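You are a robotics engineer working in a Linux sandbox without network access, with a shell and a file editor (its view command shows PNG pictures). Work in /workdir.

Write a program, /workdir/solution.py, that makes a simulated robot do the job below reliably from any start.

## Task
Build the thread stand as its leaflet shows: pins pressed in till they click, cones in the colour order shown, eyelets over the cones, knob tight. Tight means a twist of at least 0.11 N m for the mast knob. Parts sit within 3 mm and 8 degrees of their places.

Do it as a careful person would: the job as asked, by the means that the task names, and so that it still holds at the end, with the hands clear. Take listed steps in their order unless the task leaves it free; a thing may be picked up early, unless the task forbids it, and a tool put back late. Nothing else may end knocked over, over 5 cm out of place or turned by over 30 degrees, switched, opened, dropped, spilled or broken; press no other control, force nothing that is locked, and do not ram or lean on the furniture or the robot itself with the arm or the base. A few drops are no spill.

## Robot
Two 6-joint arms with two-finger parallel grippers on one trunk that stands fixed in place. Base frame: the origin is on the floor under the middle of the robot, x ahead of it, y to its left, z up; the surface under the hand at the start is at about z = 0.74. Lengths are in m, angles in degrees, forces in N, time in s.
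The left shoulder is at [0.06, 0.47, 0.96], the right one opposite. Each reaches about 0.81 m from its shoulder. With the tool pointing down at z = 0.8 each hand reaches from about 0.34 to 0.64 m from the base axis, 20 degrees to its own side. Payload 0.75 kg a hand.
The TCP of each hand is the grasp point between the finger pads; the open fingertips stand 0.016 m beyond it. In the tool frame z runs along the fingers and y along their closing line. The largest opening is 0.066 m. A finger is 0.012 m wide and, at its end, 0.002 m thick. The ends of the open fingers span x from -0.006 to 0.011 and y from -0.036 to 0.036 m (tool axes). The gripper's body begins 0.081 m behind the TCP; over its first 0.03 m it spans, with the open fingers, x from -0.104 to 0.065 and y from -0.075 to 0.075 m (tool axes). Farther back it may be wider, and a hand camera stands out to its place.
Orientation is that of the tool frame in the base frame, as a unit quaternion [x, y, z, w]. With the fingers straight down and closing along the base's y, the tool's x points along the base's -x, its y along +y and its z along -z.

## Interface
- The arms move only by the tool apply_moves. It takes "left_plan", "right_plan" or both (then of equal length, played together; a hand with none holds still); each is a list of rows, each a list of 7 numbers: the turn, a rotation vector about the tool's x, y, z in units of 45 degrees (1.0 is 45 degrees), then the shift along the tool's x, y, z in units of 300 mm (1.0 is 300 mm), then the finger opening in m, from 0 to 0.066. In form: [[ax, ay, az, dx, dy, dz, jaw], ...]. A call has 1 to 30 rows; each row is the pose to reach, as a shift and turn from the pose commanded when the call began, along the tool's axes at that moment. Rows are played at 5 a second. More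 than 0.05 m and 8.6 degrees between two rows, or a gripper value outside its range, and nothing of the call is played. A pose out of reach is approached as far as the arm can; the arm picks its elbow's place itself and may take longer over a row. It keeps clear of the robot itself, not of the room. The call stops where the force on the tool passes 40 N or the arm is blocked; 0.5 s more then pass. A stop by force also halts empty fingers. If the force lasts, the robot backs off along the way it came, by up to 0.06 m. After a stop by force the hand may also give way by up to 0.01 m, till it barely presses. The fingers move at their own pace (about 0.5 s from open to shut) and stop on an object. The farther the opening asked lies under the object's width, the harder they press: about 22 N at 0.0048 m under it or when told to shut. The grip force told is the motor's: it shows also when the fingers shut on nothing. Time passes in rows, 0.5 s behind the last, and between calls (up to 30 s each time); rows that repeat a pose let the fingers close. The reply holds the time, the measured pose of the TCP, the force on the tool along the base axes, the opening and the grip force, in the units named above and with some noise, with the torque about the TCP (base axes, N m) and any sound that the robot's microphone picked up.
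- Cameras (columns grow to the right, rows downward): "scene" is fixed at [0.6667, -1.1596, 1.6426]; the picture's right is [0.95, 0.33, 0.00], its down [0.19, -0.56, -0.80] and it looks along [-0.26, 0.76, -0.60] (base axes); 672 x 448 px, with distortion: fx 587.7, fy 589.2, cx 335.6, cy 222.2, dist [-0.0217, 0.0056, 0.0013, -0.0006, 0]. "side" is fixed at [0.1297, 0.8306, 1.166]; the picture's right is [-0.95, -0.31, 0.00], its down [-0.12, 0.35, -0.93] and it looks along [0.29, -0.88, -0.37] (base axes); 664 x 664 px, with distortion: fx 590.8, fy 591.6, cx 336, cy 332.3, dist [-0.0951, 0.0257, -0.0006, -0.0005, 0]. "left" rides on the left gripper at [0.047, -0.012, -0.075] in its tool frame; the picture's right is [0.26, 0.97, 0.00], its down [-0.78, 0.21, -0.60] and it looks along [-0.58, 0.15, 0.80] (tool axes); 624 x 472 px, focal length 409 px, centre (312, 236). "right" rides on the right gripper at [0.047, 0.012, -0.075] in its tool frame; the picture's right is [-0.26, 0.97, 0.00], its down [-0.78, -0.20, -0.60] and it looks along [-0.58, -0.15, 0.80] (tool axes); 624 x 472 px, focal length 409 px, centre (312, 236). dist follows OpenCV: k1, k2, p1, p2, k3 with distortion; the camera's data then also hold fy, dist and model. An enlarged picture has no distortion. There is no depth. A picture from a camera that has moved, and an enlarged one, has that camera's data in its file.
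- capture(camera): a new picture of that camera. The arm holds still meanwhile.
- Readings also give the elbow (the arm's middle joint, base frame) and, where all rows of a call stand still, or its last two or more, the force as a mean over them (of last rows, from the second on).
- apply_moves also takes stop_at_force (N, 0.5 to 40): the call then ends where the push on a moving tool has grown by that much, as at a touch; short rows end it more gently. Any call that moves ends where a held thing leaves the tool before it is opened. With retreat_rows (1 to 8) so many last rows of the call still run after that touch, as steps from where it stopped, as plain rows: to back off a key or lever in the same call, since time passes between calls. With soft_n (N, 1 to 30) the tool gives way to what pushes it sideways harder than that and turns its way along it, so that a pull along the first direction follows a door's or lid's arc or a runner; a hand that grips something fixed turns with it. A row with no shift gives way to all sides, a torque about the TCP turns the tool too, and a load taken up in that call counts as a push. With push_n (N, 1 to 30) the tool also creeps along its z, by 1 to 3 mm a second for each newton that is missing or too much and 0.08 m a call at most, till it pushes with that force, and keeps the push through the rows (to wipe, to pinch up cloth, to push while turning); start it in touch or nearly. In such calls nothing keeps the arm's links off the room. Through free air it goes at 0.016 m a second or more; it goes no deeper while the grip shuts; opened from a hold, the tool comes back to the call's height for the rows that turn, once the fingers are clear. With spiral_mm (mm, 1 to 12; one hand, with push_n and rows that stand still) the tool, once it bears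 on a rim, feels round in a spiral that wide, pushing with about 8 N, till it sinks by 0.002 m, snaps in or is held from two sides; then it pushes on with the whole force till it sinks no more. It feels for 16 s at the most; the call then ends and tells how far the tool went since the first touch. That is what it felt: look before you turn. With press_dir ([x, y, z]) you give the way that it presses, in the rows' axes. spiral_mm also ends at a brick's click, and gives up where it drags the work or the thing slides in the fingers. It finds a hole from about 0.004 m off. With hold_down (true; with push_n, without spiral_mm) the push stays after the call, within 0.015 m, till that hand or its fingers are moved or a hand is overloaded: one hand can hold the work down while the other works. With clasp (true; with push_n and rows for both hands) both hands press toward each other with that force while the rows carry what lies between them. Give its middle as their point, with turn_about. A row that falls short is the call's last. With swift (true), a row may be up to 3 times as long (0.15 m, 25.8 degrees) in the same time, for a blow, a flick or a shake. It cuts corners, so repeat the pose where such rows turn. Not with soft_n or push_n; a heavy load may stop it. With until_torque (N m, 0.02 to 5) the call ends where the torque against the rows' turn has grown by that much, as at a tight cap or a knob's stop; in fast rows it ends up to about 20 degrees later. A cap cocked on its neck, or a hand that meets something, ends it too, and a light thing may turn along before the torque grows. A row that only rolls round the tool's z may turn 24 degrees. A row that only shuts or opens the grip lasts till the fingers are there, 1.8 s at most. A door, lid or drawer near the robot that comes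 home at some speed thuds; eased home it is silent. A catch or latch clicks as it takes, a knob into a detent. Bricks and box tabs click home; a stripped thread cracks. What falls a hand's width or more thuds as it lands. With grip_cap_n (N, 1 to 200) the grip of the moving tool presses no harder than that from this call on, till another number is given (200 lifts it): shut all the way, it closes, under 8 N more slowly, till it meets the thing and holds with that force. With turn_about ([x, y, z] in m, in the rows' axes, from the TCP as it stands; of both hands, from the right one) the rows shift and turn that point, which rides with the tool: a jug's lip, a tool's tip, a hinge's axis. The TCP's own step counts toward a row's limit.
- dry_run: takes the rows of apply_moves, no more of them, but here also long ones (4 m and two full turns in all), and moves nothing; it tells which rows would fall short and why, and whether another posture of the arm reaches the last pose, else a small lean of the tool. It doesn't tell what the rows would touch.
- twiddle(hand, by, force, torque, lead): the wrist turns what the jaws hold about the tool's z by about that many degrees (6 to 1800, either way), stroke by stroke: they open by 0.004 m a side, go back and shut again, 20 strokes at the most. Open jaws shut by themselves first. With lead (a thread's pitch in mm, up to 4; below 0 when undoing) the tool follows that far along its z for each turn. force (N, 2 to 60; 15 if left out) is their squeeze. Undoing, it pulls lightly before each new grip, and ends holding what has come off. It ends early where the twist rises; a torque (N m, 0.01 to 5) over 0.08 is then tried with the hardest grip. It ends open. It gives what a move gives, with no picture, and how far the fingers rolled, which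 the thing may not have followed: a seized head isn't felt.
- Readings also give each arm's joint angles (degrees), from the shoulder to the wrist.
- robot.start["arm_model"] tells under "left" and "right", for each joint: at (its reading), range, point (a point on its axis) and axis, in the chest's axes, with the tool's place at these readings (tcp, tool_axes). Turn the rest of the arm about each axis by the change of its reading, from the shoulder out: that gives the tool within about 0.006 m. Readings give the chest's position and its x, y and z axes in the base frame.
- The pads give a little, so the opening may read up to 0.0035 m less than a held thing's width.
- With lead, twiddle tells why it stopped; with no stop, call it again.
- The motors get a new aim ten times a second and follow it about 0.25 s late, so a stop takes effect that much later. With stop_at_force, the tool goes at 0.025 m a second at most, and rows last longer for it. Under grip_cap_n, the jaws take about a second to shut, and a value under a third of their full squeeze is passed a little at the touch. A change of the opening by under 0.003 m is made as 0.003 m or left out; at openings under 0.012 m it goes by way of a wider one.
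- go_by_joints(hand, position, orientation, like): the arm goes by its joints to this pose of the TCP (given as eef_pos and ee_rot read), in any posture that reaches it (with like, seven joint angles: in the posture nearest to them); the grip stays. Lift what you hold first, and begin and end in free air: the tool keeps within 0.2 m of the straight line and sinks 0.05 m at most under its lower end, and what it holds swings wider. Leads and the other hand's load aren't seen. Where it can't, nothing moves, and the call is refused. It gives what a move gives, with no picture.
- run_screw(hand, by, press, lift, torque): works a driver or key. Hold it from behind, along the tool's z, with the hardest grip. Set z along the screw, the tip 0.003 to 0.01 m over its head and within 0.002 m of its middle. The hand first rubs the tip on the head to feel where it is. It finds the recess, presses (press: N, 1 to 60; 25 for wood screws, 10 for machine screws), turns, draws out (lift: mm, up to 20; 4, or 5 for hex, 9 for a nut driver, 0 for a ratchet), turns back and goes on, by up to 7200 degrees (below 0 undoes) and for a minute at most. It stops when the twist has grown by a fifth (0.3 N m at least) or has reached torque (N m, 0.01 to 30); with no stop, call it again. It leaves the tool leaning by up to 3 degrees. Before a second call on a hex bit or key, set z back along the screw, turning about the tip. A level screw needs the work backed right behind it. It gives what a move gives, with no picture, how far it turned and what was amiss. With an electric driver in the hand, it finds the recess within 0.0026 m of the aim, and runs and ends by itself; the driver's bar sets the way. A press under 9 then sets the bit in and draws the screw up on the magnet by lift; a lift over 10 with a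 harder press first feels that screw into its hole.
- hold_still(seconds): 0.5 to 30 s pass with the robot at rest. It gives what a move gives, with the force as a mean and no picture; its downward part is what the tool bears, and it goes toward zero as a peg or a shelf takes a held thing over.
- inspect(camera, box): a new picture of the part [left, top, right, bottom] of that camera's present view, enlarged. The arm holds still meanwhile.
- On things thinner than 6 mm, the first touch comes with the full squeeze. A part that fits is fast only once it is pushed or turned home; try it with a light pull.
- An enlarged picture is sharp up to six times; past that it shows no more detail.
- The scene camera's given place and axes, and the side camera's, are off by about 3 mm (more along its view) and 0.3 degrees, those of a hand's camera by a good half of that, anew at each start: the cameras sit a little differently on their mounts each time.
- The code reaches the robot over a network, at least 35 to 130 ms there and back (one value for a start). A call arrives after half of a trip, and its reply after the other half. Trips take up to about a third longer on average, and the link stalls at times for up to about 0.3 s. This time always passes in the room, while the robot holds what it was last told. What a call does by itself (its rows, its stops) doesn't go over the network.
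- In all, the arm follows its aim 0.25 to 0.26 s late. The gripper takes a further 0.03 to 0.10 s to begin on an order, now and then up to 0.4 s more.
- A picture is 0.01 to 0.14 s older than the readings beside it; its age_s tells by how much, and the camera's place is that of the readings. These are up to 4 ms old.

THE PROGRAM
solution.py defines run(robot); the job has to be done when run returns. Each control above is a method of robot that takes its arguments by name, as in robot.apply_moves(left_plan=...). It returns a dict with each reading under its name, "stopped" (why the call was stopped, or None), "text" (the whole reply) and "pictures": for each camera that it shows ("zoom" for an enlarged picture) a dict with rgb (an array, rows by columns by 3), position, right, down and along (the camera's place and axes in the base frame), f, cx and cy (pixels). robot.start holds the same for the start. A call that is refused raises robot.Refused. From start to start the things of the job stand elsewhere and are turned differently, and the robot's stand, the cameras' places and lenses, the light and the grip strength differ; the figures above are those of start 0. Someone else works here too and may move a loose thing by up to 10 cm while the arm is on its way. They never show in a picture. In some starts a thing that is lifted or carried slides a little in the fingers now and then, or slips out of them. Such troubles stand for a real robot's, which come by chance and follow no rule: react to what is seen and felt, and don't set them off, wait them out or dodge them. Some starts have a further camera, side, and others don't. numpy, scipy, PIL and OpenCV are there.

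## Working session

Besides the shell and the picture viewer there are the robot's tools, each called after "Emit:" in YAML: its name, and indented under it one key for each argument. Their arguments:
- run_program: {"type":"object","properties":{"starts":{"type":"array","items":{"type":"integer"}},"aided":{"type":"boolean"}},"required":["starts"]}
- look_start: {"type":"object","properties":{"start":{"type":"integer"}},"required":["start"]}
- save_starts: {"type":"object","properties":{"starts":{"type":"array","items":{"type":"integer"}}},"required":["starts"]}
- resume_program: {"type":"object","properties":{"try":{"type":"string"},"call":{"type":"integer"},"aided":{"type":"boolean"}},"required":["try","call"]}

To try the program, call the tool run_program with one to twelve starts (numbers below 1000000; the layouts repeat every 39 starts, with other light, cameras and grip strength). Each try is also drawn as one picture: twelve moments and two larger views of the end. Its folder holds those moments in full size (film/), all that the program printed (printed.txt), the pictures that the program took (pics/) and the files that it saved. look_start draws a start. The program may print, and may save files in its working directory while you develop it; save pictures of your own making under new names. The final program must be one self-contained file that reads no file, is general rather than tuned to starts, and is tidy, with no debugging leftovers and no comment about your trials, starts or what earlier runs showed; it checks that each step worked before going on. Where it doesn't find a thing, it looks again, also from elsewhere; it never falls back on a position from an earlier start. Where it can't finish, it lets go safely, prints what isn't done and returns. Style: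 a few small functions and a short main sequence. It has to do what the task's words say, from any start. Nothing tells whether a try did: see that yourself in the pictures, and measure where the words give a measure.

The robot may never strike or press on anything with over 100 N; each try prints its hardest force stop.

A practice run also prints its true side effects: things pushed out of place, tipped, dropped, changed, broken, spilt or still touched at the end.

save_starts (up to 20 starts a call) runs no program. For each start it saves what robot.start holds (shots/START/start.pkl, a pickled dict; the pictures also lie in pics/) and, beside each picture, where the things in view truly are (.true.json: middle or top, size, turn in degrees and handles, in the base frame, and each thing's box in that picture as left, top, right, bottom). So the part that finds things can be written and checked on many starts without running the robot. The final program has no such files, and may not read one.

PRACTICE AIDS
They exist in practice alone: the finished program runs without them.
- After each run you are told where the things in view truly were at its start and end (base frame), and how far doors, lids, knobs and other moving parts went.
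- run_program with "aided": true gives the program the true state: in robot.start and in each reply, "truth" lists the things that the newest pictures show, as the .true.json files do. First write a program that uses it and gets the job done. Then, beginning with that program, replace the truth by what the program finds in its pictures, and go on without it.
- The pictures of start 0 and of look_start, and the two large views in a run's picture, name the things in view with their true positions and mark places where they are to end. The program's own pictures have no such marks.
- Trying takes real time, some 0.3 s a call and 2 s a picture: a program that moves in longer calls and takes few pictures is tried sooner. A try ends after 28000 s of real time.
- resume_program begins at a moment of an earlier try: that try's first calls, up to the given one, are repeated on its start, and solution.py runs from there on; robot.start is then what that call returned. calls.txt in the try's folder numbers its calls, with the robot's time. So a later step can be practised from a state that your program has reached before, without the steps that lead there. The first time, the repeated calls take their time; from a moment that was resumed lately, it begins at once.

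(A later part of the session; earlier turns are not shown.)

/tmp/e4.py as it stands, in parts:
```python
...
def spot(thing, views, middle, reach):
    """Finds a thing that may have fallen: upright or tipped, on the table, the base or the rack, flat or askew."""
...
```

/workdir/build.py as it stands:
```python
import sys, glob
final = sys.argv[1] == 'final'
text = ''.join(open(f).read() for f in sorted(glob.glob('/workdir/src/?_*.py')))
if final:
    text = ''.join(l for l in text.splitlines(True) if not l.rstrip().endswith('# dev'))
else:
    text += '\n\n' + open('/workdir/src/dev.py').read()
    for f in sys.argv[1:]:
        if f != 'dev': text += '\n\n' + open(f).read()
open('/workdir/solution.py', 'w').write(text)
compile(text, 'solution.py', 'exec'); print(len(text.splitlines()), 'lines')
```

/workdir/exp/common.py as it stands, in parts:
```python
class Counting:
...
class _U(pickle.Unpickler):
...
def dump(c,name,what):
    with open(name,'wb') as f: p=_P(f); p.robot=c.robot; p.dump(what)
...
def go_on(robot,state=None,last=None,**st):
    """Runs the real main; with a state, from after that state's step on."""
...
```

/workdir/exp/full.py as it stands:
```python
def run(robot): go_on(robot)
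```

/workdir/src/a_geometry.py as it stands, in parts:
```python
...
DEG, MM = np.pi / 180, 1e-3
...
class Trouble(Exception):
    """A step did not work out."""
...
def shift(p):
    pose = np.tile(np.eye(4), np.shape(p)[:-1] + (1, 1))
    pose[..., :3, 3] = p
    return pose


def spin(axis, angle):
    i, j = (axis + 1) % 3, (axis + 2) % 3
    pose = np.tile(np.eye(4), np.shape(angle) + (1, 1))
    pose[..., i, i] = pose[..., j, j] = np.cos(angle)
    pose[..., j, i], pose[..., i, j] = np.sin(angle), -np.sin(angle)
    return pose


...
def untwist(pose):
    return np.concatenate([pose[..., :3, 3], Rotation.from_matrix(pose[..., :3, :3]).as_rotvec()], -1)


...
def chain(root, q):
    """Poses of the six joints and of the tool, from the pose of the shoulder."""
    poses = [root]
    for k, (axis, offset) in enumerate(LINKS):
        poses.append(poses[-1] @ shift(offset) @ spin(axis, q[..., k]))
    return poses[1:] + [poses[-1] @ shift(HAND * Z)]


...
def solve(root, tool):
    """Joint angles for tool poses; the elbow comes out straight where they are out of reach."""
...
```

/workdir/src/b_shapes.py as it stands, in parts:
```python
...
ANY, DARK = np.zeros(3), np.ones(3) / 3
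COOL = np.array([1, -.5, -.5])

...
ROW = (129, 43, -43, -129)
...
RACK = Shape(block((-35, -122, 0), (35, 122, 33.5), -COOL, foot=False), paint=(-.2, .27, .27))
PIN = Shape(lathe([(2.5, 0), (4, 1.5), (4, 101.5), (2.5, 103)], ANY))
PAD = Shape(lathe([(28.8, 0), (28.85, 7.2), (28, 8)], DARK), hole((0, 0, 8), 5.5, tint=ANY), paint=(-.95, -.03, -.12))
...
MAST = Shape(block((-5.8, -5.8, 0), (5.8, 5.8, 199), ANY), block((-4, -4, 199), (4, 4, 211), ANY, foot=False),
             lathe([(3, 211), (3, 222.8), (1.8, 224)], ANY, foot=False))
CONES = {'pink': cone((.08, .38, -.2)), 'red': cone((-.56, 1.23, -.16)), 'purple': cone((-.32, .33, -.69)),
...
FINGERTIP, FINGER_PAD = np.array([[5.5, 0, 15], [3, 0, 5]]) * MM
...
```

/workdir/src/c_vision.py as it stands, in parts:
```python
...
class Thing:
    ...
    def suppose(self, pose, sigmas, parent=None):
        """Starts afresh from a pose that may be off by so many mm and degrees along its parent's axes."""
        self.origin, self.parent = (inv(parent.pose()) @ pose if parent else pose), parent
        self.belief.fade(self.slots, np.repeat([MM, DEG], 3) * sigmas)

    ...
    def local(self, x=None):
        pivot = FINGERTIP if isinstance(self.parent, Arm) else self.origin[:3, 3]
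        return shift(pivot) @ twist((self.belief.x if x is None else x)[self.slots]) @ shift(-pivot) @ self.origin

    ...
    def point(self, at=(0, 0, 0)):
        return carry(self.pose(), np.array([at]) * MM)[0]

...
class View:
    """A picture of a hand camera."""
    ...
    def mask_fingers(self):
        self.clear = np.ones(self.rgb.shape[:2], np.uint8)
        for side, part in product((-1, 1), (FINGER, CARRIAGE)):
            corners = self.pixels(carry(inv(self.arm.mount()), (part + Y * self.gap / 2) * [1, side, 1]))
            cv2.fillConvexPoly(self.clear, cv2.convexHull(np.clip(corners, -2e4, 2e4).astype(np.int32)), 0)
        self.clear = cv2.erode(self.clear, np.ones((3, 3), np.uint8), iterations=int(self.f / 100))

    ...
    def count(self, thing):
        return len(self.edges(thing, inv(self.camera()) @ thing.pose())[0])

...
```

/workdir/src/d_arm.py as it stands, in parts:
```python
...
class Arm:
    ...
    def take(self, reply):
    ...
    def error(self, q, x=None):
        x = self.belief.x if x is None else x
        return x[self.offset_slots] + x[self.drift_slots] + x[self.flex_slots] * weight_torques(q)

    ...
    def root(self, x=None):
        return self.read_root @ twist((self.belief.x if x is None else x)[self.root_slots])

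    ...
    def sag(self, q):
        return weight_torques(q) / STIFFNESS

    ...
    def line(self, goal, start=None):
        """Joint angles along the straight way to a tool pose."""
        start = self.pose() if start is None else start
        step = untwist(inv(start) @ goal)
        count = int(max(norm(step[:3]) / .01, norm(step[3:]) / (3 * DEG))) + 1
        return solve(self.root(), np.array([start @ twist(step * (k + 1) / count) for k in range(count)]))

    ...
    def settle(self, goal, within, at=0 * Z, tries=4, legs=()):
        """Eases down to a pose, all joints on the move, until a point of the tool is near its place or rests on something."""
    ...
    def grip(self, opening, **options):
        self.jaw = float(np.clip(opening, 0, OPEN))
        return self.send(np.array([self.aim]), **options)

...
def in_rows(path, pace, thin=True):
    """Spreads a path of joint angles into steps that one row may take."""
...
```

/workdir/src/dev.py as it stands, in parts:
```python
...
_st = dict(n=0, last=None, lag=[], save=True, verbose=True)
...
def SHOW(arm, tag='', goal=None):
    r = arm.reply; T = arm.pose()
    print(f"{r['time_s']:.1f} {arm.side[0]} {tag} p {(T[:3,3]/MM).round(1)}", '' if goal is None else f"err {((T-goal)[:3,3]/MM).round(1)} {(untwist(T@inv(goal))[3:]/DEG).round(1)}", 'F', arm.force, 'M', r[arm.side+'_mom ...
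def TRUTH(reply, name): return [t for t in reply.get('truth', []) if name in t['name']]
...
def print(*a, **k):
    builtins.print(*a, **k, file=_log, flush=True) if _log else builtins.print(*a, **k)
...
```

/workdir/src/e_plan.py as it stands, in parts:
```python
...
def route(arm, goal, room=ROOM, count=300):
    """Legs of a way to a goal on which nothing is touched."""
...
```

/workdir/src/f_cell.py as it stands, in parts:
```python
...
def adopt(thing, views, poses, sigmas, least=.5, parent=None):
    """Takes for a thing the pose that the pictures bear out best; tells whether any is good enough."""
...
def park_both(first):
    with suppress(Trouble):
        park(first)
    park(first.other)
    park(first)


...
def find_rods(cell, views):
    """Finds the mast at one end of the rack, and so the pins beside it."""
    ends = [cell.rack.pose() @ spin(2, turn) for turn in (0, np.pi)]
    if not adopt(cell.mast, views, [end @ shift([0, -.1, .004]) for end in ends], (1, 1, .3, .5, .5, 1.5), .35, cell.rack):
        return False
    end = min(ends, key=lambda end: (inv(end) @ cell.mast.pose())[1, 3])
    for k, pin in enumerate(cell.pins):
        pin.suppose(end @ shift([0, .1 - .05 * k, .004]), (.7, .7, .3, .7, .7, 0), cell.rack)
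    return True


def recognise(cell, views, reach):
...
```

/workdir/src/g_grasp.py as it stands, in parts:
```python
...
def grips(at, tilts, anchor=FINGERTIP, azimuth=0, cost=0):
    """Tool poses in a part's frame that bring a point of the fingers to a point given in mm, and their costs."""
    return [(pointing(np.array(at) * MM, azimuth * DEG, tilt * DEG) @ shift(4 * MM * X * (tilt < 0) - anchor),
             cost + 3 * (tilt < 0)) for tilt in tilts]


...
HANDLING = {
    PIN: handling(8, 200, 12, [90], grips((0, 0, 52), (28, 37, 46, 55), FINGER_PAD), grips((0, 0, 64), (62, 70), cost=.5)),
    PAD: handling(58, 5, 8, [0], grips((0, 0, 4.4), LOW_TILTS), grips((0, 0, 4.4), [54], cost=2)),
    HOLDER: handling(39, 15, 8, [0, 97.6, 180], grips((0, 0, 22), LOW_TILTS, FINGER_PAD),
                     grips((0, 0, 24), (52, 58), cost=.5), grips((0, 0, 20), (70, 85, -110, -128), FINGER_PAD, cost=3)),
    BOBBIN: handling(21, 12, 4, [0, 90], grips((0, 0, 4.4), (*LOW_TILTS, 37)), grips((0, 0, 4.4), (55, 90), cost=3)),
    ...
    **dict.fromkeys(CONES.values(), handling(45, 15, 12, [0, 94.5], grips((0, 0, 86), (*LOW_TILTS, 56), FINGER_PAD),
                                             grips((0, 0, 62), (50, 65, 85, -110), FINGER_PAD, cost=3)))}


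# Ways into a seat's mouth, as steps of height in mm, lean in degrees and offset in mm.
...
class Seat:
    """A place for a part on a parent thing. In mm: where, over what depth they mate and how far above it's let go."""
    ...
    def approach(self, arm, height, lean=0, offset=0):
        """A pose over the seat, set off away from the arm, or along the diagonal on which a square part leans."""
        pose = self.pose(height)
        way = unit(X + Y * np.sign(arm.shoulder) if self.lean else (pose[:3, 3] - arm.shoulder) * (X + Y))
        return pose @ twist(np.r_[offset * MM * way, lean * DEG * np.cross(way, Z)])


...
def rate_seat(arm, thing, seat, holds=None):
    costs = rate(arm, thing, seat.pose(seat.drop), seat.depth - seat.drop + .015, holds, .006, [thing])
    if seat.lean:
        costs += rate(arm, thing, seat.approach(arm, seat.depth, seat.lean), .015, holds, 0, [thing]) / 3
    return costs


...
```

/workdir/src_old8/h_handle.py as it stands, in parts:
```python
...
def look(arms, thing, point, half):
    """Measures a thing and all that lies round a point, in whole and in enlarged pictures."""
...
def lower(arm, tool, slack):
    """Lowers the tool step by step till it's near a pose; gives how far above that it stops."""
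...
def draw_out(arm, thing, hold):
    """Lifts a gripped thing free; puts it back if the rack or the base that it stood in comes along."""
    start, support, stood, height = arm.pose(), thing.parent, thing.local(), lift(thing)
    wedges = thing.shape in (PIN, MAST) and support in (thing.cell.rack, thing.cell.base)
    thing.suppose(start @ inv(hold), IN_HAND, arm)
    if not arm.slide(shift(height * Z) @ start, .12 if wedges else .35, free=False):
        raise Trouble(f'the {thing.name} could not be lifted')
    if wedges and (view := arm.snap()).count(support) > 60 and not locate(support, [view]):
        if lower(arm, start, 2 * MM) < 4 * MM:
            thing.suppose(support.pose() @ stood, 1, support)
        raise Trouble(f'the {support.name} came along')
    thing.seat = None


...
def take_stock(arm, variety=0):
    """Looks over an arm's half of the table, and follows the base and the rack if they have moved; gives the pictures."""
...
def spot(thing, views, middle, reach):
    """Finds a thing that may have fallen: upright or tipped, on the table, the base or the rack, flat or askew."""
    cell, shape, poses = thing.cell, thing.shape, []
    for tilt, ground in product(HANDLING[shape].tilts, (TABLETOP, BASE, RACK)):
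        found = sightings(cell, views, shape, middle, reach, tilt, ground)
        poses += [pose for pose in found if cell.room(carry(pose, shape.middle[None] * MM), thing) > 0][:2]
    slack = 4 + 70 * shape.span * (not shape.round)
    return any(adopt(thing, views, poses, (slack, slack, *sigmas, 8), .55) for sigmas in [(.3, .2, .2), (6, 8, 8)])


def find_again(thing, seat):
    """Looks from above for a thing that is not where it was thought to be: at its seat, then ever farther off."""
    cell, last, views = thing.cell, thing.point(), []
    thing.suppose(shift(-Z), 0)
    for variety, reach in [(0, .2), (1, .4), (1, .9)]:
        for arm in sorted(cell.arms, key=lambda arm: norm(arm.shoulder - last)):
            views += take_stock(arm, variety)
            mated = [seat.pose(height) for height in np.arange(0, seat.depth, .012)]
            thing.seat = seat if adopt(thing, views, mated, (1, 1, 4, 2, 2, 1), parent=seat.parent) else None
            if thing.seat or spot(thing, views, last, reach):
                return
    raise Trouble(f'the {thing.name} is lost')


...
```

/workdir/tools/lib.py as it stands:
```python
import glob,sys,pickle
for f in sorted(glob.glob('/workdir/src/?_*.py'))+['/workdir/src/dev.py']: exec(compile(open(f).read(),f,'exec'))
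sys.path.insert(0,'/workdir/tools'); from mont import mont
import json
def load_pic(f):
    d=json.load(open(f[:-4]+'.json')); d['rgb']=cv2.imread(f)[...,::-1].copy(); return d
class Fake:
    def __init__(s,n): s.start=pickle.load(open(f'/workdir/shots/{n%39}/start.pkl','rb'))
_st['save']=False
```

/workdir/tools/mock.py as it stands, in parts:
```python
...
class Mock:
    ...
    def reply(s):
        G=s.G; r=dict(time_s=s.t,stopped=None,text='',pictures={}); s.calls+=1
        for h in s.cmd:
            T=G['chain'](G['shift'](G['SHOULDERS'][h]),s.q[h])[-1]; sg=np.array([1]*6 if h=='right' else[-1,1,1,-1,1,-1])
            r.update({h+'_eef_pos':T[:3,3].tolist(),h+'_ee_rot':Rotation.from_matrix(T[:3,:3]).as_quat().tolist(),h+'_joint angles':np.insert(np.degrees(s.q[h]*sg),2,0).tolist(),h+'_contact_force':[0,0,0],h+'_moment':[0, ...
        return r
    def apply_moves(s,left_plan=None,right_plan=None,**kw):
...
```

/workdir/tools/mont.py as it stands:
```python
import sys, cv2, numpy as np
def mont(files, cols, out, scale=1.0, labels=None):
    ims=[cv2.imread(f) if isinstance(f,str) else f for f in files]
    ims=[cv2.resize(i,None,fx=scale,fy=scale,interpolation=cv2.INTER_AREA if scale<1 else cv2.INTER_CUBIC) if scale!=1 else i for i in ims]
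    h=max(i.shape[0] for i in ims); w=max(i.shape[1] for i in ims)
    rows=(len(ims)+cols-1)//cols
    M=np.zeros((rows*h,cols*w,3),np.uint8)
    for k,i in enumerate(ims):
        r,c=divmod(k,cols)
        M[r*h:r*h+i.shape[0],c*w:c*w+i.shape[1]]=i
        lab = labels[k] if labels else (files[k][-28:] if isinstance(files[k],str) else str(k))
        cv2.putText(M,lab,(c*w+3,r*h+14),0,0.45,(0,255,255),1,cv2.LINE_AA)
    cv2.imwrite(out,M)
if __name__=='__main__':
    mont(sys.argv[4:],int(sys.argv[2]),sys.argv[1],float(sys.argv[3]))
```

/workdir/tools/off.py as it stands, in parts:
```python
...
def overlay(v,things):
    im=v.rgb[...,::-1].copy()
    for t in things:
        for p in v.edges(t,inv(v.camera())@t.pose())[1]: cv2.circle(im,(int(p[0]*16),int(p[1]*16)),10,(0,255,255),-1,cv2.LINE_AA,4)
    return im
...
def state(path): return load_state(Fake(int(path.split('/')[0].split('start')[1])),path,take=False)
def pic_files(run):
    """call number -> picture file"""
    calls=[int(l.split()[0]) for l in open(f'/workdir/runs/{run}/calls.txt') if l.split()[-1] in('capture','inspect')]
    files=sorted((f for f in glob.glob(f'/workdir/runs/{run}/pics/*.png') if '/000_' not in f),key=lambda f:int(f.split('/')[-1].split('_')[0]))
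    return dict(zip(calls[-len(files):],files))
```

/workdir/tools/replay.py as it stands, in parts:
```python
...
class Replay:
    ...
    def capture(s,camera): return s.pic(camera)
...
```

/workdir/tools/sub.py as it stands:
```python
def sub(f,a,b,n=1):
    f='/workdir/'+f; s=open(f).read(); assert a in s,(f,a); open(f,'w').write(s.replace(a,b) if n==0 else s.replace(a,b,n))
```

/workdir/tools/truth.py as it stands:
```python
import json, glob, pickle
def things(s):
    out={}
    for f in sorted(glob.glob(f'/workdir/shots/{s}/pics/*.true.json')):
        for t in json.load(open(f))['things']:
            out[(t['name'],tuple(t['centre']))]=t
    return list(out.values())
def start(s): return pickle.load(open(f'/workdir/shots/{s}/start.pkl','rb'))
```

```bash
cd /workdir && cat exp/x1.py; grep -n "def recover" -A14 src/h_handle.py
```

```text
START=int(os.getcwd().split('start')[-1]) if 'start' in os.getcwd() else 0
def radial_of(arm,P): return unit((P-arm.shoulder)*(X+Y))
def own(thing): return (thing.belief.x[thing.slots]/np.repeat([MM,DEG],3)).round(1)
def spiral(arm,push,width):
    arm.send(np.array([arm.aim]*3),push_n=push,spiral_mm=width,press_dir=(-arm.read_pose[2,:3]).tolist()); SHOW(arm,'spiral')
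def trials(methods,count):
    def enter(arms,thing,seat,tool):
        arm,height,foot=arms[0],seat.depth,thing.local()[:3,3]; base=thing.cell.base
        for n in range(count):
            m=methods[_st.setdefault('k',START)%len(methods)]; _st['k']+=1
            lean=seat.lean*(m[0]=='L')
            for _ in range(4):
                sight(arms,thing,seat,height+.006)
                if not (np.abs(tool(height+.015,lean)-arm.pose())[:3]>[.08,.08,.08,.012]).any(): break
                arm.settle(tool(height+.015,lean),(4*MM,6*MM),foot)
            b0,o0,t0=base.point(seat.local[:3,3]/MM),own(thing),arm.reply['time_s']; out=radial_of(arm,b0); heard=False
            if m=='P':
                arm.settle(shift(-.6*MM*out)@tool(height+3*MM),(seat.play,3.5*MM),foot)
                lower(arm,shift(-.6*MM*out)@tool(height-8*MM),2*MM)
            elif m[0]=='S':
                arm.settle(tool(height+3*MM),(1.5*MM,3.5*MM),foot); spiral(arm,int(m[1:]),4); heard=arm.reply.get('heard')
            elif m=='D':
                arm.settle(shift(1.5*MM*out)@tool(height+3*MM),(1.5*MM,3.5*MM),foot)
                arm.follow((np.r_[arm.line(shift(1.5*MM*out)@tool(height-2*MM)),arm.line(shift(-4*MM*out)@tool(height-4*MM),shift(1.5*MM*out)@tool(height-2*MM))],.06),free=False); SHOW(arm,'dragged',tool(height))
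                lower(arm,tool(height-8*MM),2*MM)
            else:
                arm.settle(tool(height+3*MM,lean,.029*lean),(seat.play,3.5*MM),foot)
                lower(arm,tool(height-3*MM,lean,5*MM),4.5*MM)
                arm.slide(tool(height-3*MM,lean,-6*MM),.08,free=False)
                arm.slide(tool(height-6*MM,0,-4*MM),.1,free=False)
                lower(arm,tool(height-8*MM),2*MM)
            t1=arm.reply['time_s']; base.loosen((1,1,0,0,0,.3)); h=sight(arms,thing,seat,height)
            print(f'RESULT {thing.name} {m} depth {(height-h)/MM:.1f} off {((thing.point()-seat.pose()[:3,3])[:2]/MM).round(1)} plate {norm(base.point(seat.local[:3,3]/MM)-b0)/MM:.1f} pivot {(own(thing)-o0)[[0,2,4]].round(1)} t {t1-t0:.0f}',heard or '')
            if heard: seat.clicks=False; return
            if n>=count-2 and h<height-5*MM: lower(arm,tool(seat.drop),2*MM); return
            o0=own(thing); arm.slide(shift((height+.008-h)*Z)@arm.pose(),.1,free=False); arm.slide(tool(height+.012),.3)
        _enter(arms,thing,seat,tool)
    return enter
_enter=enter
def extraction(c,thing,seat,count):
    thing,arm,grip,_=plan([thing],seat); ways=HANDLING[thing.shape]; rack=c.rack; local=thing.local()
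    hold=ways.turns[rate(arm,thing,thing.pose(),lift(thing),ways.grips[[grip]]).argmin()]@ways.grips[grip]; arm.jaw=opening(thing,.016)
    go(arm,thing.pose()@hold@shift(-.05*Z))
    for n in range(count):
        thing.suppose(rack.pose()@local,(.7,.7,.3,.7,.7,0),rack)
        if not look([arm],thing,(thing.pose()@hold)[:3,3],.034): print('RESULT extraction lost'); break
        tool=thing.pose()@hold
        arm.settle(shift(.012*Z)@tool,(1.5*MM,5*MM),legs=[(arm.line(shift(.017*Z)@tool),.5)]); lower(arm,shift(-.5*MM*Z)@tool,1.5*MM)
        arm.grip(0,grip_cap_n=200); start=arm.pose(); r0=rack.pose(); thing.suppose(thing.pose(),IN_HAND,arm)
        pace,side=[(.35,0),(.1,0),(.2,3)][n%3]
        arm.slide(shift(.02*Z+side*MM*radial_of(arm,start[:3,3])*(-1)**n)@start,pace,free=False); SHOW(arm,'lifted',shift(.02*Z)@start)
        v=arm.snap(); x,cov=c.belief.x.copy(),c.belief.cov.copy(); rack.loosen(ON_TABLE); s1=measure(v,rack,0); s1=measure(v,rack,0); d1=(rack.pose()-r0)[:3,3]/MM
        c.belief.x,c.belief.cov=x.copy(),cov.copy(); rack.loosen((3,3,8,4,4,2)); s2=measure(v,rack,0); s2=measure(v,rack,0); d2=(rack.pose()@local-r0@local)[:3,3]/MM
        c.belief.x,c.belief.cov=x,cov; dump(c,f'lift{_st["calls"]}',(c,arm,thing))
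        tr=TRUTH(c.robot.capture(camera='scene'),'mast')
        print(f'RESULT lift call {_st["calls"]} pace {pace} side {side} flat {s1:.2f} {d1.round(1)} free {s2:.2f} {d2.round(1)}',[(t['centre'],t['tilt']) for t in tr])
        arm.slide(start,.15,free=False); arm.grip(opening(thing,.016)); arm.slide(arm.pose()@shift(-.05*Z),.5)
        thing.suppose(rack.pose()@local,1,rack); locate(rack,[arm.snap()])
    thing.suppose(rack.pose()@local,(.7,.7,.3,.7,.7,0),rack); park_both(arm)
def drops(c):
    for n,thing in enumerate([c.holders[0],c.pads[0],c.cones[0],c.holders[1],c.pads[1],c.holders[2],c.cones[1],c.bobbin,c.holders[3],c.knob]):
        try:
            seat=Seat(c.base,(0,ROW[n%4],48),77,30,1); thing,arm,grip,seat=plan([thing],seat); pick(arm,thing,grip)
            turn=HANDLING[thing.shape].turns[rate_seat(arm,thing,seat,inv(thing.local())[None]).argmin()]
            legs=route(arm,solve(arm.root(),seat.pose(seat.depth+.015)@turn@inv(thing.local())))
            path=in_rows(np.vstack([arm.reading]+[p-arm.error(p) for p,_ in legs]),1)[1:]; path=path-arm.sag(path); path=path[:30]; k=c.random.integers(1,len(path))
            steps=untwist(inv(chain(arm.read_root,arm.aim)[-1])@chain(arm.read_root,path[:k+3])[-1])
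            rows=np.c_[steps[:,3:]/(45*DEG),steps[:,:3]/.3,np.where(np.arange(len(steps))<k-1,0,OPEN)]
            arm.aim=path[:k+3][-1].copy(); arm.jaw=OPEN; arm.take(c.robot.apply_moves(**{arm.side+'_plan':rows.tolist()})); last=thing.pose()
            if arm.reply['stopped']: arm.aim=arm.reading.copy()
            thing.suppose(shift(-Z),0); go(arm,shift(.05*Z)@arm.pose()); park_both(arm); dump(c,f'drop{n}',(c,thing,last,_st['calls'])); truth={}
            views=sum((look_round(a,0) for a in c.arms),[]); park_both(arm); dump(c,f'views{n}',(c,thing,last,[(v.arm.side,v.q,v.gap,v.other_hand) for v in views]))
            r=c.robot.capture(camera='scene'); os.makedirs('see',exist_ok=True); cv2.imwrite(f'see/drop{n}.jpg',r['pictures']['scene']['rgb'][...,::-1])
            print(f'RESULT drop {n} {thing.name} row {k}/{len(path)} from {(last[:3,3]/MM).round()} call {_st["calls"]}',[(t['centre'],t['tilt']) for t in TRUTH(r,thing.name.split()[-1])])
            seek([thing],views,last[:3,3],.3)
        except Exception as t: print('RESULT drop failed',repr(t)); stand_clear(c)
        if time.time()-T0>1900: break
def run(robot):
    global enter,T0
    T0=time.time(); robot=Counting(robot); c=Cell(robot); _st.update(save=False,verbose=False,adopt=False); survey(c); _st.update(save=True,verbose=True,record=True); save_state(c,'s0')
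    try:
        if START in(2,6,12,27): return drops(c)
        extraction(c,c.pins[1+START%3],Seat(c.base,(0,-43,3.6),18.4,7,1,clicks=True),9)
        if START in(9,11,20,36):
            enter=trials(['L','S6','S10'],15); install([c.mast],Seat(c.base,SOCKET-18*Z,18,1,1.5,lean=10))
        else:
            enter=trials(['P','S6','D'],6)
            for y in ROW:
                if time.time()-T0<1700: install(c.pins,Seat(c.base,(0,y,3.6),18.4,7,1,clicks=True))
    except Trouble as t: print('RESULT stopped',t)
252:def recover(arm, thing, seat):
253-    """Gets clear after a mishap, and finds out where things are now."""
254-    get_clear(arm, thing)
255-    if arm.held:
256-        thing.loosen(moves(thing)[1])
257-        take_stock(arm.other)
258-        return
259-    park_both(arm)
260-    if thing.parent is thing.cell.rack:
261-        take_stock(arm)
262-    else:
263-        find_again(thing, thing.seat or seat)
264-
265-
266-def install(things, goal):
```

```bash
cd /workdir && cat > /tmp/t19.py <<'EOF'
exec(open('/workdir/tools/off.py').read())
_st.update(verbose=False,locate=False,adopt=False,plans=False)
def survey_views(run):
    c=state(run+'/s0'); side={a.side:a for a in c.arms}; views=[]
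    for k,f in list(pic_files(run).items())[:18]:
        h=f.split('_')[-1][:-4]
        if h in side and k<=_st['calls']: views.append(View(side[h],load_pic(f)))
    for v in views: v.other_hand=(np.zeros((1,3)),np.zeros(1))
    return c,views
if __name__=='__main__':
  for run in sys.argv[1:]:
    try: c,views=survey_views(run)
    except FileNotFoundError: continue
    views=[v for v in views if v.arm.side=='right']; out=[]
    def ADOPT(t,o): out.append(round(float(max([k[0] for k in o[1:]]+[-9])),1))
    for least in (.5,.4):
        for t in c.pins+[c.mast]:
            pose=t.pose(); x,cov=c.belief.x.copy(),c.belief.cov.copy(); o=t.origin
            adopt(t,views,[pose],(1,1,4,2,2,1),least,c.rack); c.belief.x,c.belief.cov,t.origin,t.parent=x,cov,o,c.rack
        out.append('|')
        t=c.pins[0]
        for y in ROW:
            x,cov=c.belief.x.copy(),c.belief.cov.copy(); o=t.origin
            adopt(t,views,[c.base.pose()@shift([0,y*MM,.004])],(1,1,4,2,2,1),least,c.base); c.belief.x,c.belief.cov,t.origin,t.parent=x,cov,o,c.rack
        out.append('||')
    print(run,*out)
EOF
python /tmp/t19.py $(cd runs; ls -d 046*)
```

```text
046_start1 0.9 1.0 1.4 1.4 1.0 | -0.5 -1.0 -0.8 -1.0 || 1.1 1.3 1.8 1.8 1.3 | -0.3 -0.6 -0.5 -0.6 ||
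046_start11 0.8 0.7 1.0 1.5 1.0 | -0.5 -1.0 -0.8 -1.0 || 1.0 1.3 1.3 1.9 1.4 | -0.3 -0.6 -0.5 -0.6 ||
046_start16 0.7 0.9 1.1 1.4 0.8 | -1.0 -0.8 -1.0 -0.8 || 1.1 1.3 1.6 1.7 1.0 | -0.6 -0.5 -0.6 -0.5 ||
046_start20 1.1 1.1 1.2 1.2 1.3 | -0.5 -1.0 -0.8 -1.2 || 1.5 1.5 1.5 2.0 1.9 | -0.3 -0.6 -0.5 -0.8 ||
046_start23 0.6 0.7 1.2 1.1 1.2 | -0.2 -0.5 -1.0 -0.8 || 0.8 1.3 1.4 1.4 1.6 | -0.2 -0.3 -0.6 -0.5 ||
046_start28 0.3 0.8 1.2 1.8 0.7 | -0.2 -0.5 -0.8 -0.8 || 0.5 1.1 1.5 2.2 1.1 | -0.2 -0.3 -0.5 -0.5 ||
046_start36 -0.2 0.6 0.9 1.2 0.8 | -0.5 -1.0 -0.8 -1.0 || 0.3 0.9 1.2 1.3 1.2 | -0.3 -0.6 -0.5 -0.6 ||
046_start38 0.9 0.9 0.5 1.1 1.1 | -0.5 -0.5 -0.8 -0.8 || 1.4 1.3 1.2 1.4 1.4 | -0.3 -0.3 -0.5 -0.5 ||
046_start5 1.0 1.3 1.4 1.4 1.4 | -0.8 -1.0 -0.8 -1.2 || 1.5 1.7 1.8 1.9 1.8 | -0.5 -0.6 -0.5 -0.8 ||
046_start8 1.0 1.0 1.2 1.6 0.9 | -0.5 -1.0 -0.8 -1.2 || 1.3 1.4 1.5 2.0 1.3 | -0.3 -0.6 -0.5 -0.8 ||
046_start9 0.6 0.9 1.2 1.3 1.1 | -0.8 -0.8 -0.8 -1.2 || 0.9 1.5 1.6 1.8 1.6 | -0.5 -0.5 -0.5 -0.8 ||
```

```bash
cd /workdir && cat > /tmp/e11.py <<'EOF'
exec(open('/workdir/tools/sub.py').read())
H='src/h_handle.py'
sub(H,'''        take_stock(arm.other)
        return
    park_both(arm)
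    if thing.parent is thing.cell.rack:
        take_stock(arm)
    else:
        find_again(thing, thing.seat or seat)
''','''        take_stock(arm.other)
    else:
        park_both(arm)
        find_again(thing, thing.seat or seat)
''')
sub(H,"(1, 1, 4, 2, 2, 1), parent=seat.parent)","(1, 1, 4, 2, 2, 1), .45, seat.parent)")
sub(H,"    wedges = thing.shape in (PIN, MAST) and support in (thing.cell.rack, thing.cell.base)\n","    wedges = thing.shape in (PIN, MAST) and thing.seat and thing.seat.depth\n")
sub('src/f_cell.py','''(.7, .7, .3, .7, .7, 0), cell.rack)
''','''(.7, .7, .3, .7, .7, 0), cell.rack)
    for rod in cell.pins + [cell.mast]:
        rod.seat = Seat(cell.rack, 0 * Z, 29.5, turned=rod.local())
''')
sub('src/g_grasp.py','''(50, 65, 85, -110), FINGER_PAD, cost=3)))}
''','''(50, 65, 85, -110), FINGER_PAD, cost=3)))}
HANDLING[PIN].turns = np.r_[HANDLING[PIN].turns, shift(.103 * Z) @ spin(0, np.pi) @ HANDLING[PIN].turns]
''')
sub('src/b_shapes.py',"(2.5, 103)], ANY))","(2.5, 103)], ANY), paint=STEEL)")
sub('src/b_shapes.py',"(1.8, 224)], ANY, foot=False))","(1.8, 224)], ANY, foot=False), paint=STEEL)")
sub('src/b_shapes.py',"COOL = np.array([1, -.5, -.5])","COOL, STEEL = np.array([1, -.5, -.5]), (.3, 0, -.1)")
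EOF
python /tmp/e11.py; python build.py exp/common.py exp/full.py; grep -E "STATE mishap|truth|Trying" runs/046_start20/log.txt runs/046_start28/log.txt | cut -c1-220; cat > exp/x2.py <<'EOF'
START=int(os.getcwd().split('start')[-1]) if 'start' in os.getcwd() else 0
def let_fall(c,arm,thing,seat):
    """lets the held thing fall somewhere on the way to the seat"""
    turn=HANDLING[thing.shape].turns[rate_seat(arm,thing,seat,inv(thing.local())[None]).argmin()]
    legs=route(arm,solve(arm.root(),seat.approach(arm,seat.depth+.015,seat.lean)@turn@inv(thing.local())))
    path=in_rows(np.vstack([arm.reading]+[p-arm.error(p) for p,_ in legs]),1)[1:]; path=path-arm.sag(path); path=path[:30]; k=c.random.integers(1,len(path))
    steps=untwist(inv(chain(arm.read_root,arm.aim)[-1])@chain(arm.read_root,path[:k+3])[-1])
    rows=np.c_[steps[:,3:]/(45*DEG),steps[:,:3]/.3,np.where(np.arange(len(steps))<k-1,0,.03)]
    arm.aim=path[:k+3][-1].copy(); arm.jaw=.03; arm.take(c.robot.apply_moves(**{arm.side+'_plan':rows.tolist()}))
    if arm.reply['stopped']: arm.aim=arm.reading.copy()
    thing.suppose(thing.pose(),0); print('DROPPED row',k,'of',len(path))
def run(robot):
    global put,find_again,plan
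    _put,_find,todo=put,find_again,{1:1,3:1,5:1}
    def put(arm,thing,seat):
        c=thing.cell
        if todo.get(c.step):
            todo[c.step]-=1; c.random=np.random.default_rng(START*10+c.step); let_fall(c,arm,thing,seat); raise Trouble('dropped on purpose')
        _put(arm,thing,seat)
    def find_again(thing,seat):
        c=thing.cell; dump(c,f'lost{_st["calls"]}',(c,thing,seat)); print('LOST',_st['calls'],thing.name)
        _st.update(verbose=False)
        try: _find(thing,seat)
        finally:
            _st.update(verbose=True); r=c.robot.capture(camera='scene'); cv2.imwrite(f'see/found{_st["calls"]}.jpg',r['pictures']['scene']['rgb'][...,::-1])
            print('FOUND',(thing.point(thing.shape.middle)/MM).round(),'axis',thing.pose()[:3,2].round(2),[(t['centre'],t['yaw'],t['tilt']) for t in TRUTH(r,thing.name)])
    global _steps
    real=_steps
    def _steps(c): return [(t,s) for t,s in real(c) if t[0].shape in(PIN,MAST)]
    go_on(robot,last=5)
EOF
```

```text
1745 lines
runs/046_start20/log.txt:Trying again: the right hand does not get to its place.
runs/046_start20/log.txt:   truth [('spool pin', [0.448, 0.055, 0.817], [0.008, 0.008, 0.103], -17.0)]
runs/046_start20/log.txt:STATE mishap519 call 96
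runs/046_start20/log.txt:Trying again: the pin is not where it was thought to be.
runs/046_start20/log.txt:   truth [('spool pin', [0.481, -0.143, 0.783], [0.008, 0.008, 0.103], -49.0)]
runs/046_start20/log.txt:STATE mishap563 call 122
runs/046_start20/log.txt:Trying again: the pin is not where it was thought to be.
runs/046_start20/log.txt:   truth [('spool pin', [0.479, -0.065, 0.823], [0.008, 0.008, 0.103], -37.0)]
runs/046_start20/log.txt:STATE mishap604 call 149
runs/046_start20/log.txt:Trying again: the pin is not where it was thought to be.
runs/046_start20/log.txt:   truth [('spool pin', [0.466, -0.154, 0.822], [0.008, 0.008, 0.103], -53.0)]
runs/046_start20/log.txt:STATE mishap678 call 181
runs/046_start20/log.txt:Trying again: the pin is not where it was thought to be.
runs/046_start20/log.txt:   truth [('spool pin', [0.473, -0.062, 0.766], [0.008, 0.008, 0.103], -85.0)]
runs/046_start20/log.txt:STATE mishap1030 call 273
runs/046_start20/log.txt:Trying FAILED STEP the pin is lost
runs/046_start28/log.txt:Trying again: the pin slipped out.
runs/046_start28/log.txt:   truth [('spool pin', [0.528, 0.057, 0.805], [0.008, 0.008, 0.103], -38.0)]
runs/046_start28/log.txt:STATE mishap511 call 99
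runs/046_start28/log.txt:Trying FAILED STEP the pin is lost
```

```bash
cd /workdir && cat > /tmp/t20.py <<'EOF'
exec(open('/workdir/tools/off.py').read())
_st.update(verbose=False,locate=False,adopt=True,plans=False)
def later_views(c,run,call,n=18):
    side={a.side:a for a in c.arms}; views=[]
    for k,f in pic_files(run).items():
        h=f.split('_')[-1][:-4]
        if h in side and k>call and len(views)<n: views.append(View(side[h],load_pic(f))); views[-1].file=f
    for v in views: v.other_hand=(np.zeros((1,3)),np.zeros(1)); v.gap=.0065; v.mask_fingers()
    return views
def SIGHT(k): print('  sight',[np.round(r,2).tolist() for r in k[:4]])
c=state('046_start20/mishap1030'); views=later_views(c,'046_start20',273); t=[p for p in c.pins if not p.placed and p.parent is not c.rack][0]
last=t.point(); print(last); t.suppose(shift(-Z),0)
for n in (9,18):
    t0=time.time(); print(spot(t,views[:n],last,.2),t.point(t.shape.middle),t.pose()[:3,2],time.time()-t0)
    if t.known: break
ims=[overlay(v,[t]) for v in views if v.count(t)>10][:4]
for k,im in enumerate(ims): cv2.imwrite(f'/tmp/m{k}.png',im)
EOF
python /tmp/t20.py && python tools/mont.py /tmp/m.png 2 .8 /tmp/m[0-3].png
```

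```text
[ 0.495 -0.057  0.748]
  sight [[0.46, 0.65, -0.08, -1.57], [0.45, 0.65, -0.13, 1.65], [0.45, 0.65, -0.15, -1.53], [0.37, 0.31, 0.15, 0.03]]
  sight [[0.25, 0.48, -0.06, 0.17], [0.18, 0.64, -0.12, 1.58], [0.15, 0.39, -0.14, 2.94], [0.15, 0.61, -0.11, 0.43]]
  sight [[0.09, 0.63, -0.28, -2.57], [0.09, 0.64, -0.26, 3.25], [0.08, 0.5, -0.21, -0.5], [0.06, 0.49, -0.25, 0.03]]
   adopt pin [(-1.5, [279, -274]), (-1.2, [505, -207]), (0.22, [419, -67]), (-0.28, [638, -186]), (-0.6, [672, -252]), (-0.6, [688, -254])]
True [ 0.471 -0.061  0.766] [ 0.994  0.109 -0.   ] 2.455512762069702
```

```bash
cd /workdir && python - <<'EOF'
exec(open('/workdir/tools/sub.py').read())
sub('src/h_handle.py',"thing) > 0][:2]","thing) > 0][:3]")
EOF
cat > exp/r.py <<'EOF'
def run(robot):
    robot=Counting(robot,90); u=_U(open('/workdir/runs/046_start28/looks/90','rb')); u.robot=robot; c,arms,thing,point,half=u.load(); arm=arms[0]
    for a in c.arms: a.take(robot.start)
    ways=HANDLING[PIN]; hold=inv(thing.pose())@arm.pose()@shift(.05*Z)
    holds=ways.turns@ways.grips[0]; hold=holds[norm(holds-hold,axis=(1,2)).argmin()]
    look(arms,thing,point,half); tool=thing.pose()@hold
    arm.settle(shift(.012*Z)@tool,(1.5*MM,5*MM),legs=[(arm.line(shift(.017*Z)@tool),.5)])
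    lower(arm,shift(-.5*MM*Z)@tool,1.5*MM); arm.grip(0,grip_cap_n=200); SHOW(arm,'gripped')
    draw_out(arm,thing,ways.grips[0]); print(TRUTH(robot.capture(camera='scene'),'pin'))
EOF
python build.py exp/common.py exp/r.py
```

```text
1753 lines
```

Emit:
resume_program:
  try: "runs/046_start28"
  call: 90
  aided: true

```text
start 28: the program ran to its end; ended at 171 s after 15 calls; force stops 0; side effects: ts pin0 is still touched; picture: runs/049_start28/film.png
truly, at the start (base frame, m): felt pad middle [0.368, 0.09, 0.744], turned 92.0 degrees; cone holder middle [0.508, -0.41, 0.759], turned 2.0 degrees; overlock cone middle [0.725, 0.335, 0.795], turned -154.0 degrees; felt pad middle [0.52, -0.236, 0.744], turned -92.0 degrees; cone holder middle [0.457, -0.305, 0.759], turned -87.0 degrees; overlock cone middle [0.55, 0.491, 0.795], turned -16.0 degrees; felt pad middle [0.377, -0.096, 0.744], turned 127.0 degrees; cone holder middle [0.511, -0.143, 0.759], turned -7.0 degrees; overlock cone middle [0.598, 0.33, 0.795], turned -63.0 degrees; felt pad middle [0.399, -0.217, 0.744], turned 180.0 degrees; cone holder middle [0.529, -0.346, 0.759], turned 108.0 degrees; overlock cone middle [0.491, 0.375, 0.795], turned -93.0 degrees; mast middle [0.632, -0.379, 0.856], turned -91.0 degrees; guide bar middle [0.401, 0.379, 0.746], turned -90.0 degrees; wound bobbin middle [0.448, -0.057, 0.745], turned -42.0 degrees; spool pin middle [0.637, -0.179, 0.795], turned -91.0 degrees
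truly, at the end (base frame, m): felt pad middle [0.368, 0.09, 0.744], turned 92.0 degrees; cone holder middle [0.508, -0.41, 0.759], turned 2.0 degrees; overlock cone middle [0.725, 0.335, 0.795], turned -154.0 degrees; felt pad middle [0.52, -0.236, 0.744], turned -92.0 degrees; cone holder middle [0.457, -0.305, 0.759], turned -87.0 degrees; overlock cone middle [0.55, 0.491, 0.795], turned -16.0 degrees; felt pad middle [0.377, -0.096, 0.744], turned 127.0 degrees; cone holder middle [0.511, -0.143, 0.759], turned -7.0 degrees; overlock cone middle [0.598, 0.33, 0.795], turned -63.0 degrees; felt pad middle [0.399, -0.217, 0.744], turned 180.0 degrees; cone holder middle [0.529, -0.346, 0.759], turned 108.0 degrees; overlock cone middle [0.491, 0.375, 0.795], turned -93.0 degrees; mast middle [0.632, -0.379, 0.856], turned -91.0 degrees; guide bar middle [0.401, 0.379, 0.746], turned -90.0 degrees; wound bobbin middle [0.448, -0.057, 0.745], turned -42.0 degrees; spool pin middle [0.543, 0.042, 0.849], turned -39.0 degrees
```

```bash
cd /workdir && d=$(ls -d runs/* | tail -1); echo $d; grep -v "^   fit" $d/log.txt | sed -E 's/ M \[[^]]*\]//; s/ +/ /g' | cut -c1-200
```

```text
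runs/049_start28
 locate base [0.98 0.9 ] own [-12.7 -37.7 -0.3 0. -0. 6. ]
 locate pin [0.92 0.87] own [-0.7 0.2 2.8 -0.4 0. -0.1]
161.0 l settle p [538.1 39.5 816.6] err [-0.7 1. -4.7] [0.2 0.4 0.3] F [-4.7 2.5 1.7] gap 0.0245 0.0 
161.9 l lower 3.4 p [540.1 38.8 812.2] err [1.2 0.3 3.4] [-0.2 -0.6 -0.2] F [ 1.2 -1.1 2.3] gap 0.0245 0.1 
162.8 l lower 3.1 p [540. 38.5 811.9] err [ 1.1 -0.1 3.1] [-0.3 -0.2 0.3] F [-4.1 3.8 0.7] gap 0.0245 0.0 
163.6 l lower 2.6 p [539.8 38.3 811.4] err [ 0.9 -0.3 2.6] [-0.4 -0.2 0.3] F [-3.6 2.4 1.5] gap 0.0245 0.1 
164.3 l lower -0.8 p [538.7 38.8 808. ] err [-0.2 0.3 -0.8] [ 0.1 0. -0.3] F [-3.5 3.5 2.2] gap 0.0245 0.1 
165.4 l gripped p [539.1 39.4 807.7] F [-3.13 3.65 1.89] gap 0.0068 23.2 
166.6 l ease 39.0 p [538.4 39.8 813.6] err [ -0.7 0.4 -39. ] [ 0.3 0.2 -0.4] F [-0.5 1.1 -5.2] gap 0.0068 23.5 
167.7 l ease 27.1 p [540.4 39.1 825.6] err [ 1.4 -0.3 -27.1] [ 0.1 -0.2 -0.1] F [-0.2 0.1 -3.1] gap 0.0068 22.8 
168.9 l ease 15.2 p [540.1 38.8 837.4] err [ 1. -0.6 -15.2] [-0.2 -0.3 0.1] F [ 5.4 -6.1 -2.7] gap 0.0068 23.4 
170.0 l ease 4.1 p [539.9 39.2 848.6] err [ 0.9 -0.2 -4.1] [-0. -0.3 -0.1] F [-0.5 0.1 -3.7] gap 0.0068 23.4 
171.0 l ease -1.5 p [540. 39.2 854.2] err [ 0.9 -0.2 1.5] [-0. -0.3 -0. ] F [-1.6 0.9 -3.4] gap 0.0068 23.2 
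 locate base [0.93] own [-12.5 -38. -0.3 0. -0. 6. ]
[{'name': 'spool pin', 'centre': [0.543, 0.042, 0.849], 'size': [0.008, 0.008, 0.103], 'yaw': -39.0, 'tilt': 1, 'foot_top_z': [0.798, 0.901]}]
```

```bash
cd /workdir && python build.py exp/common.py exp/x2.py
```

```text
1774 lines
```

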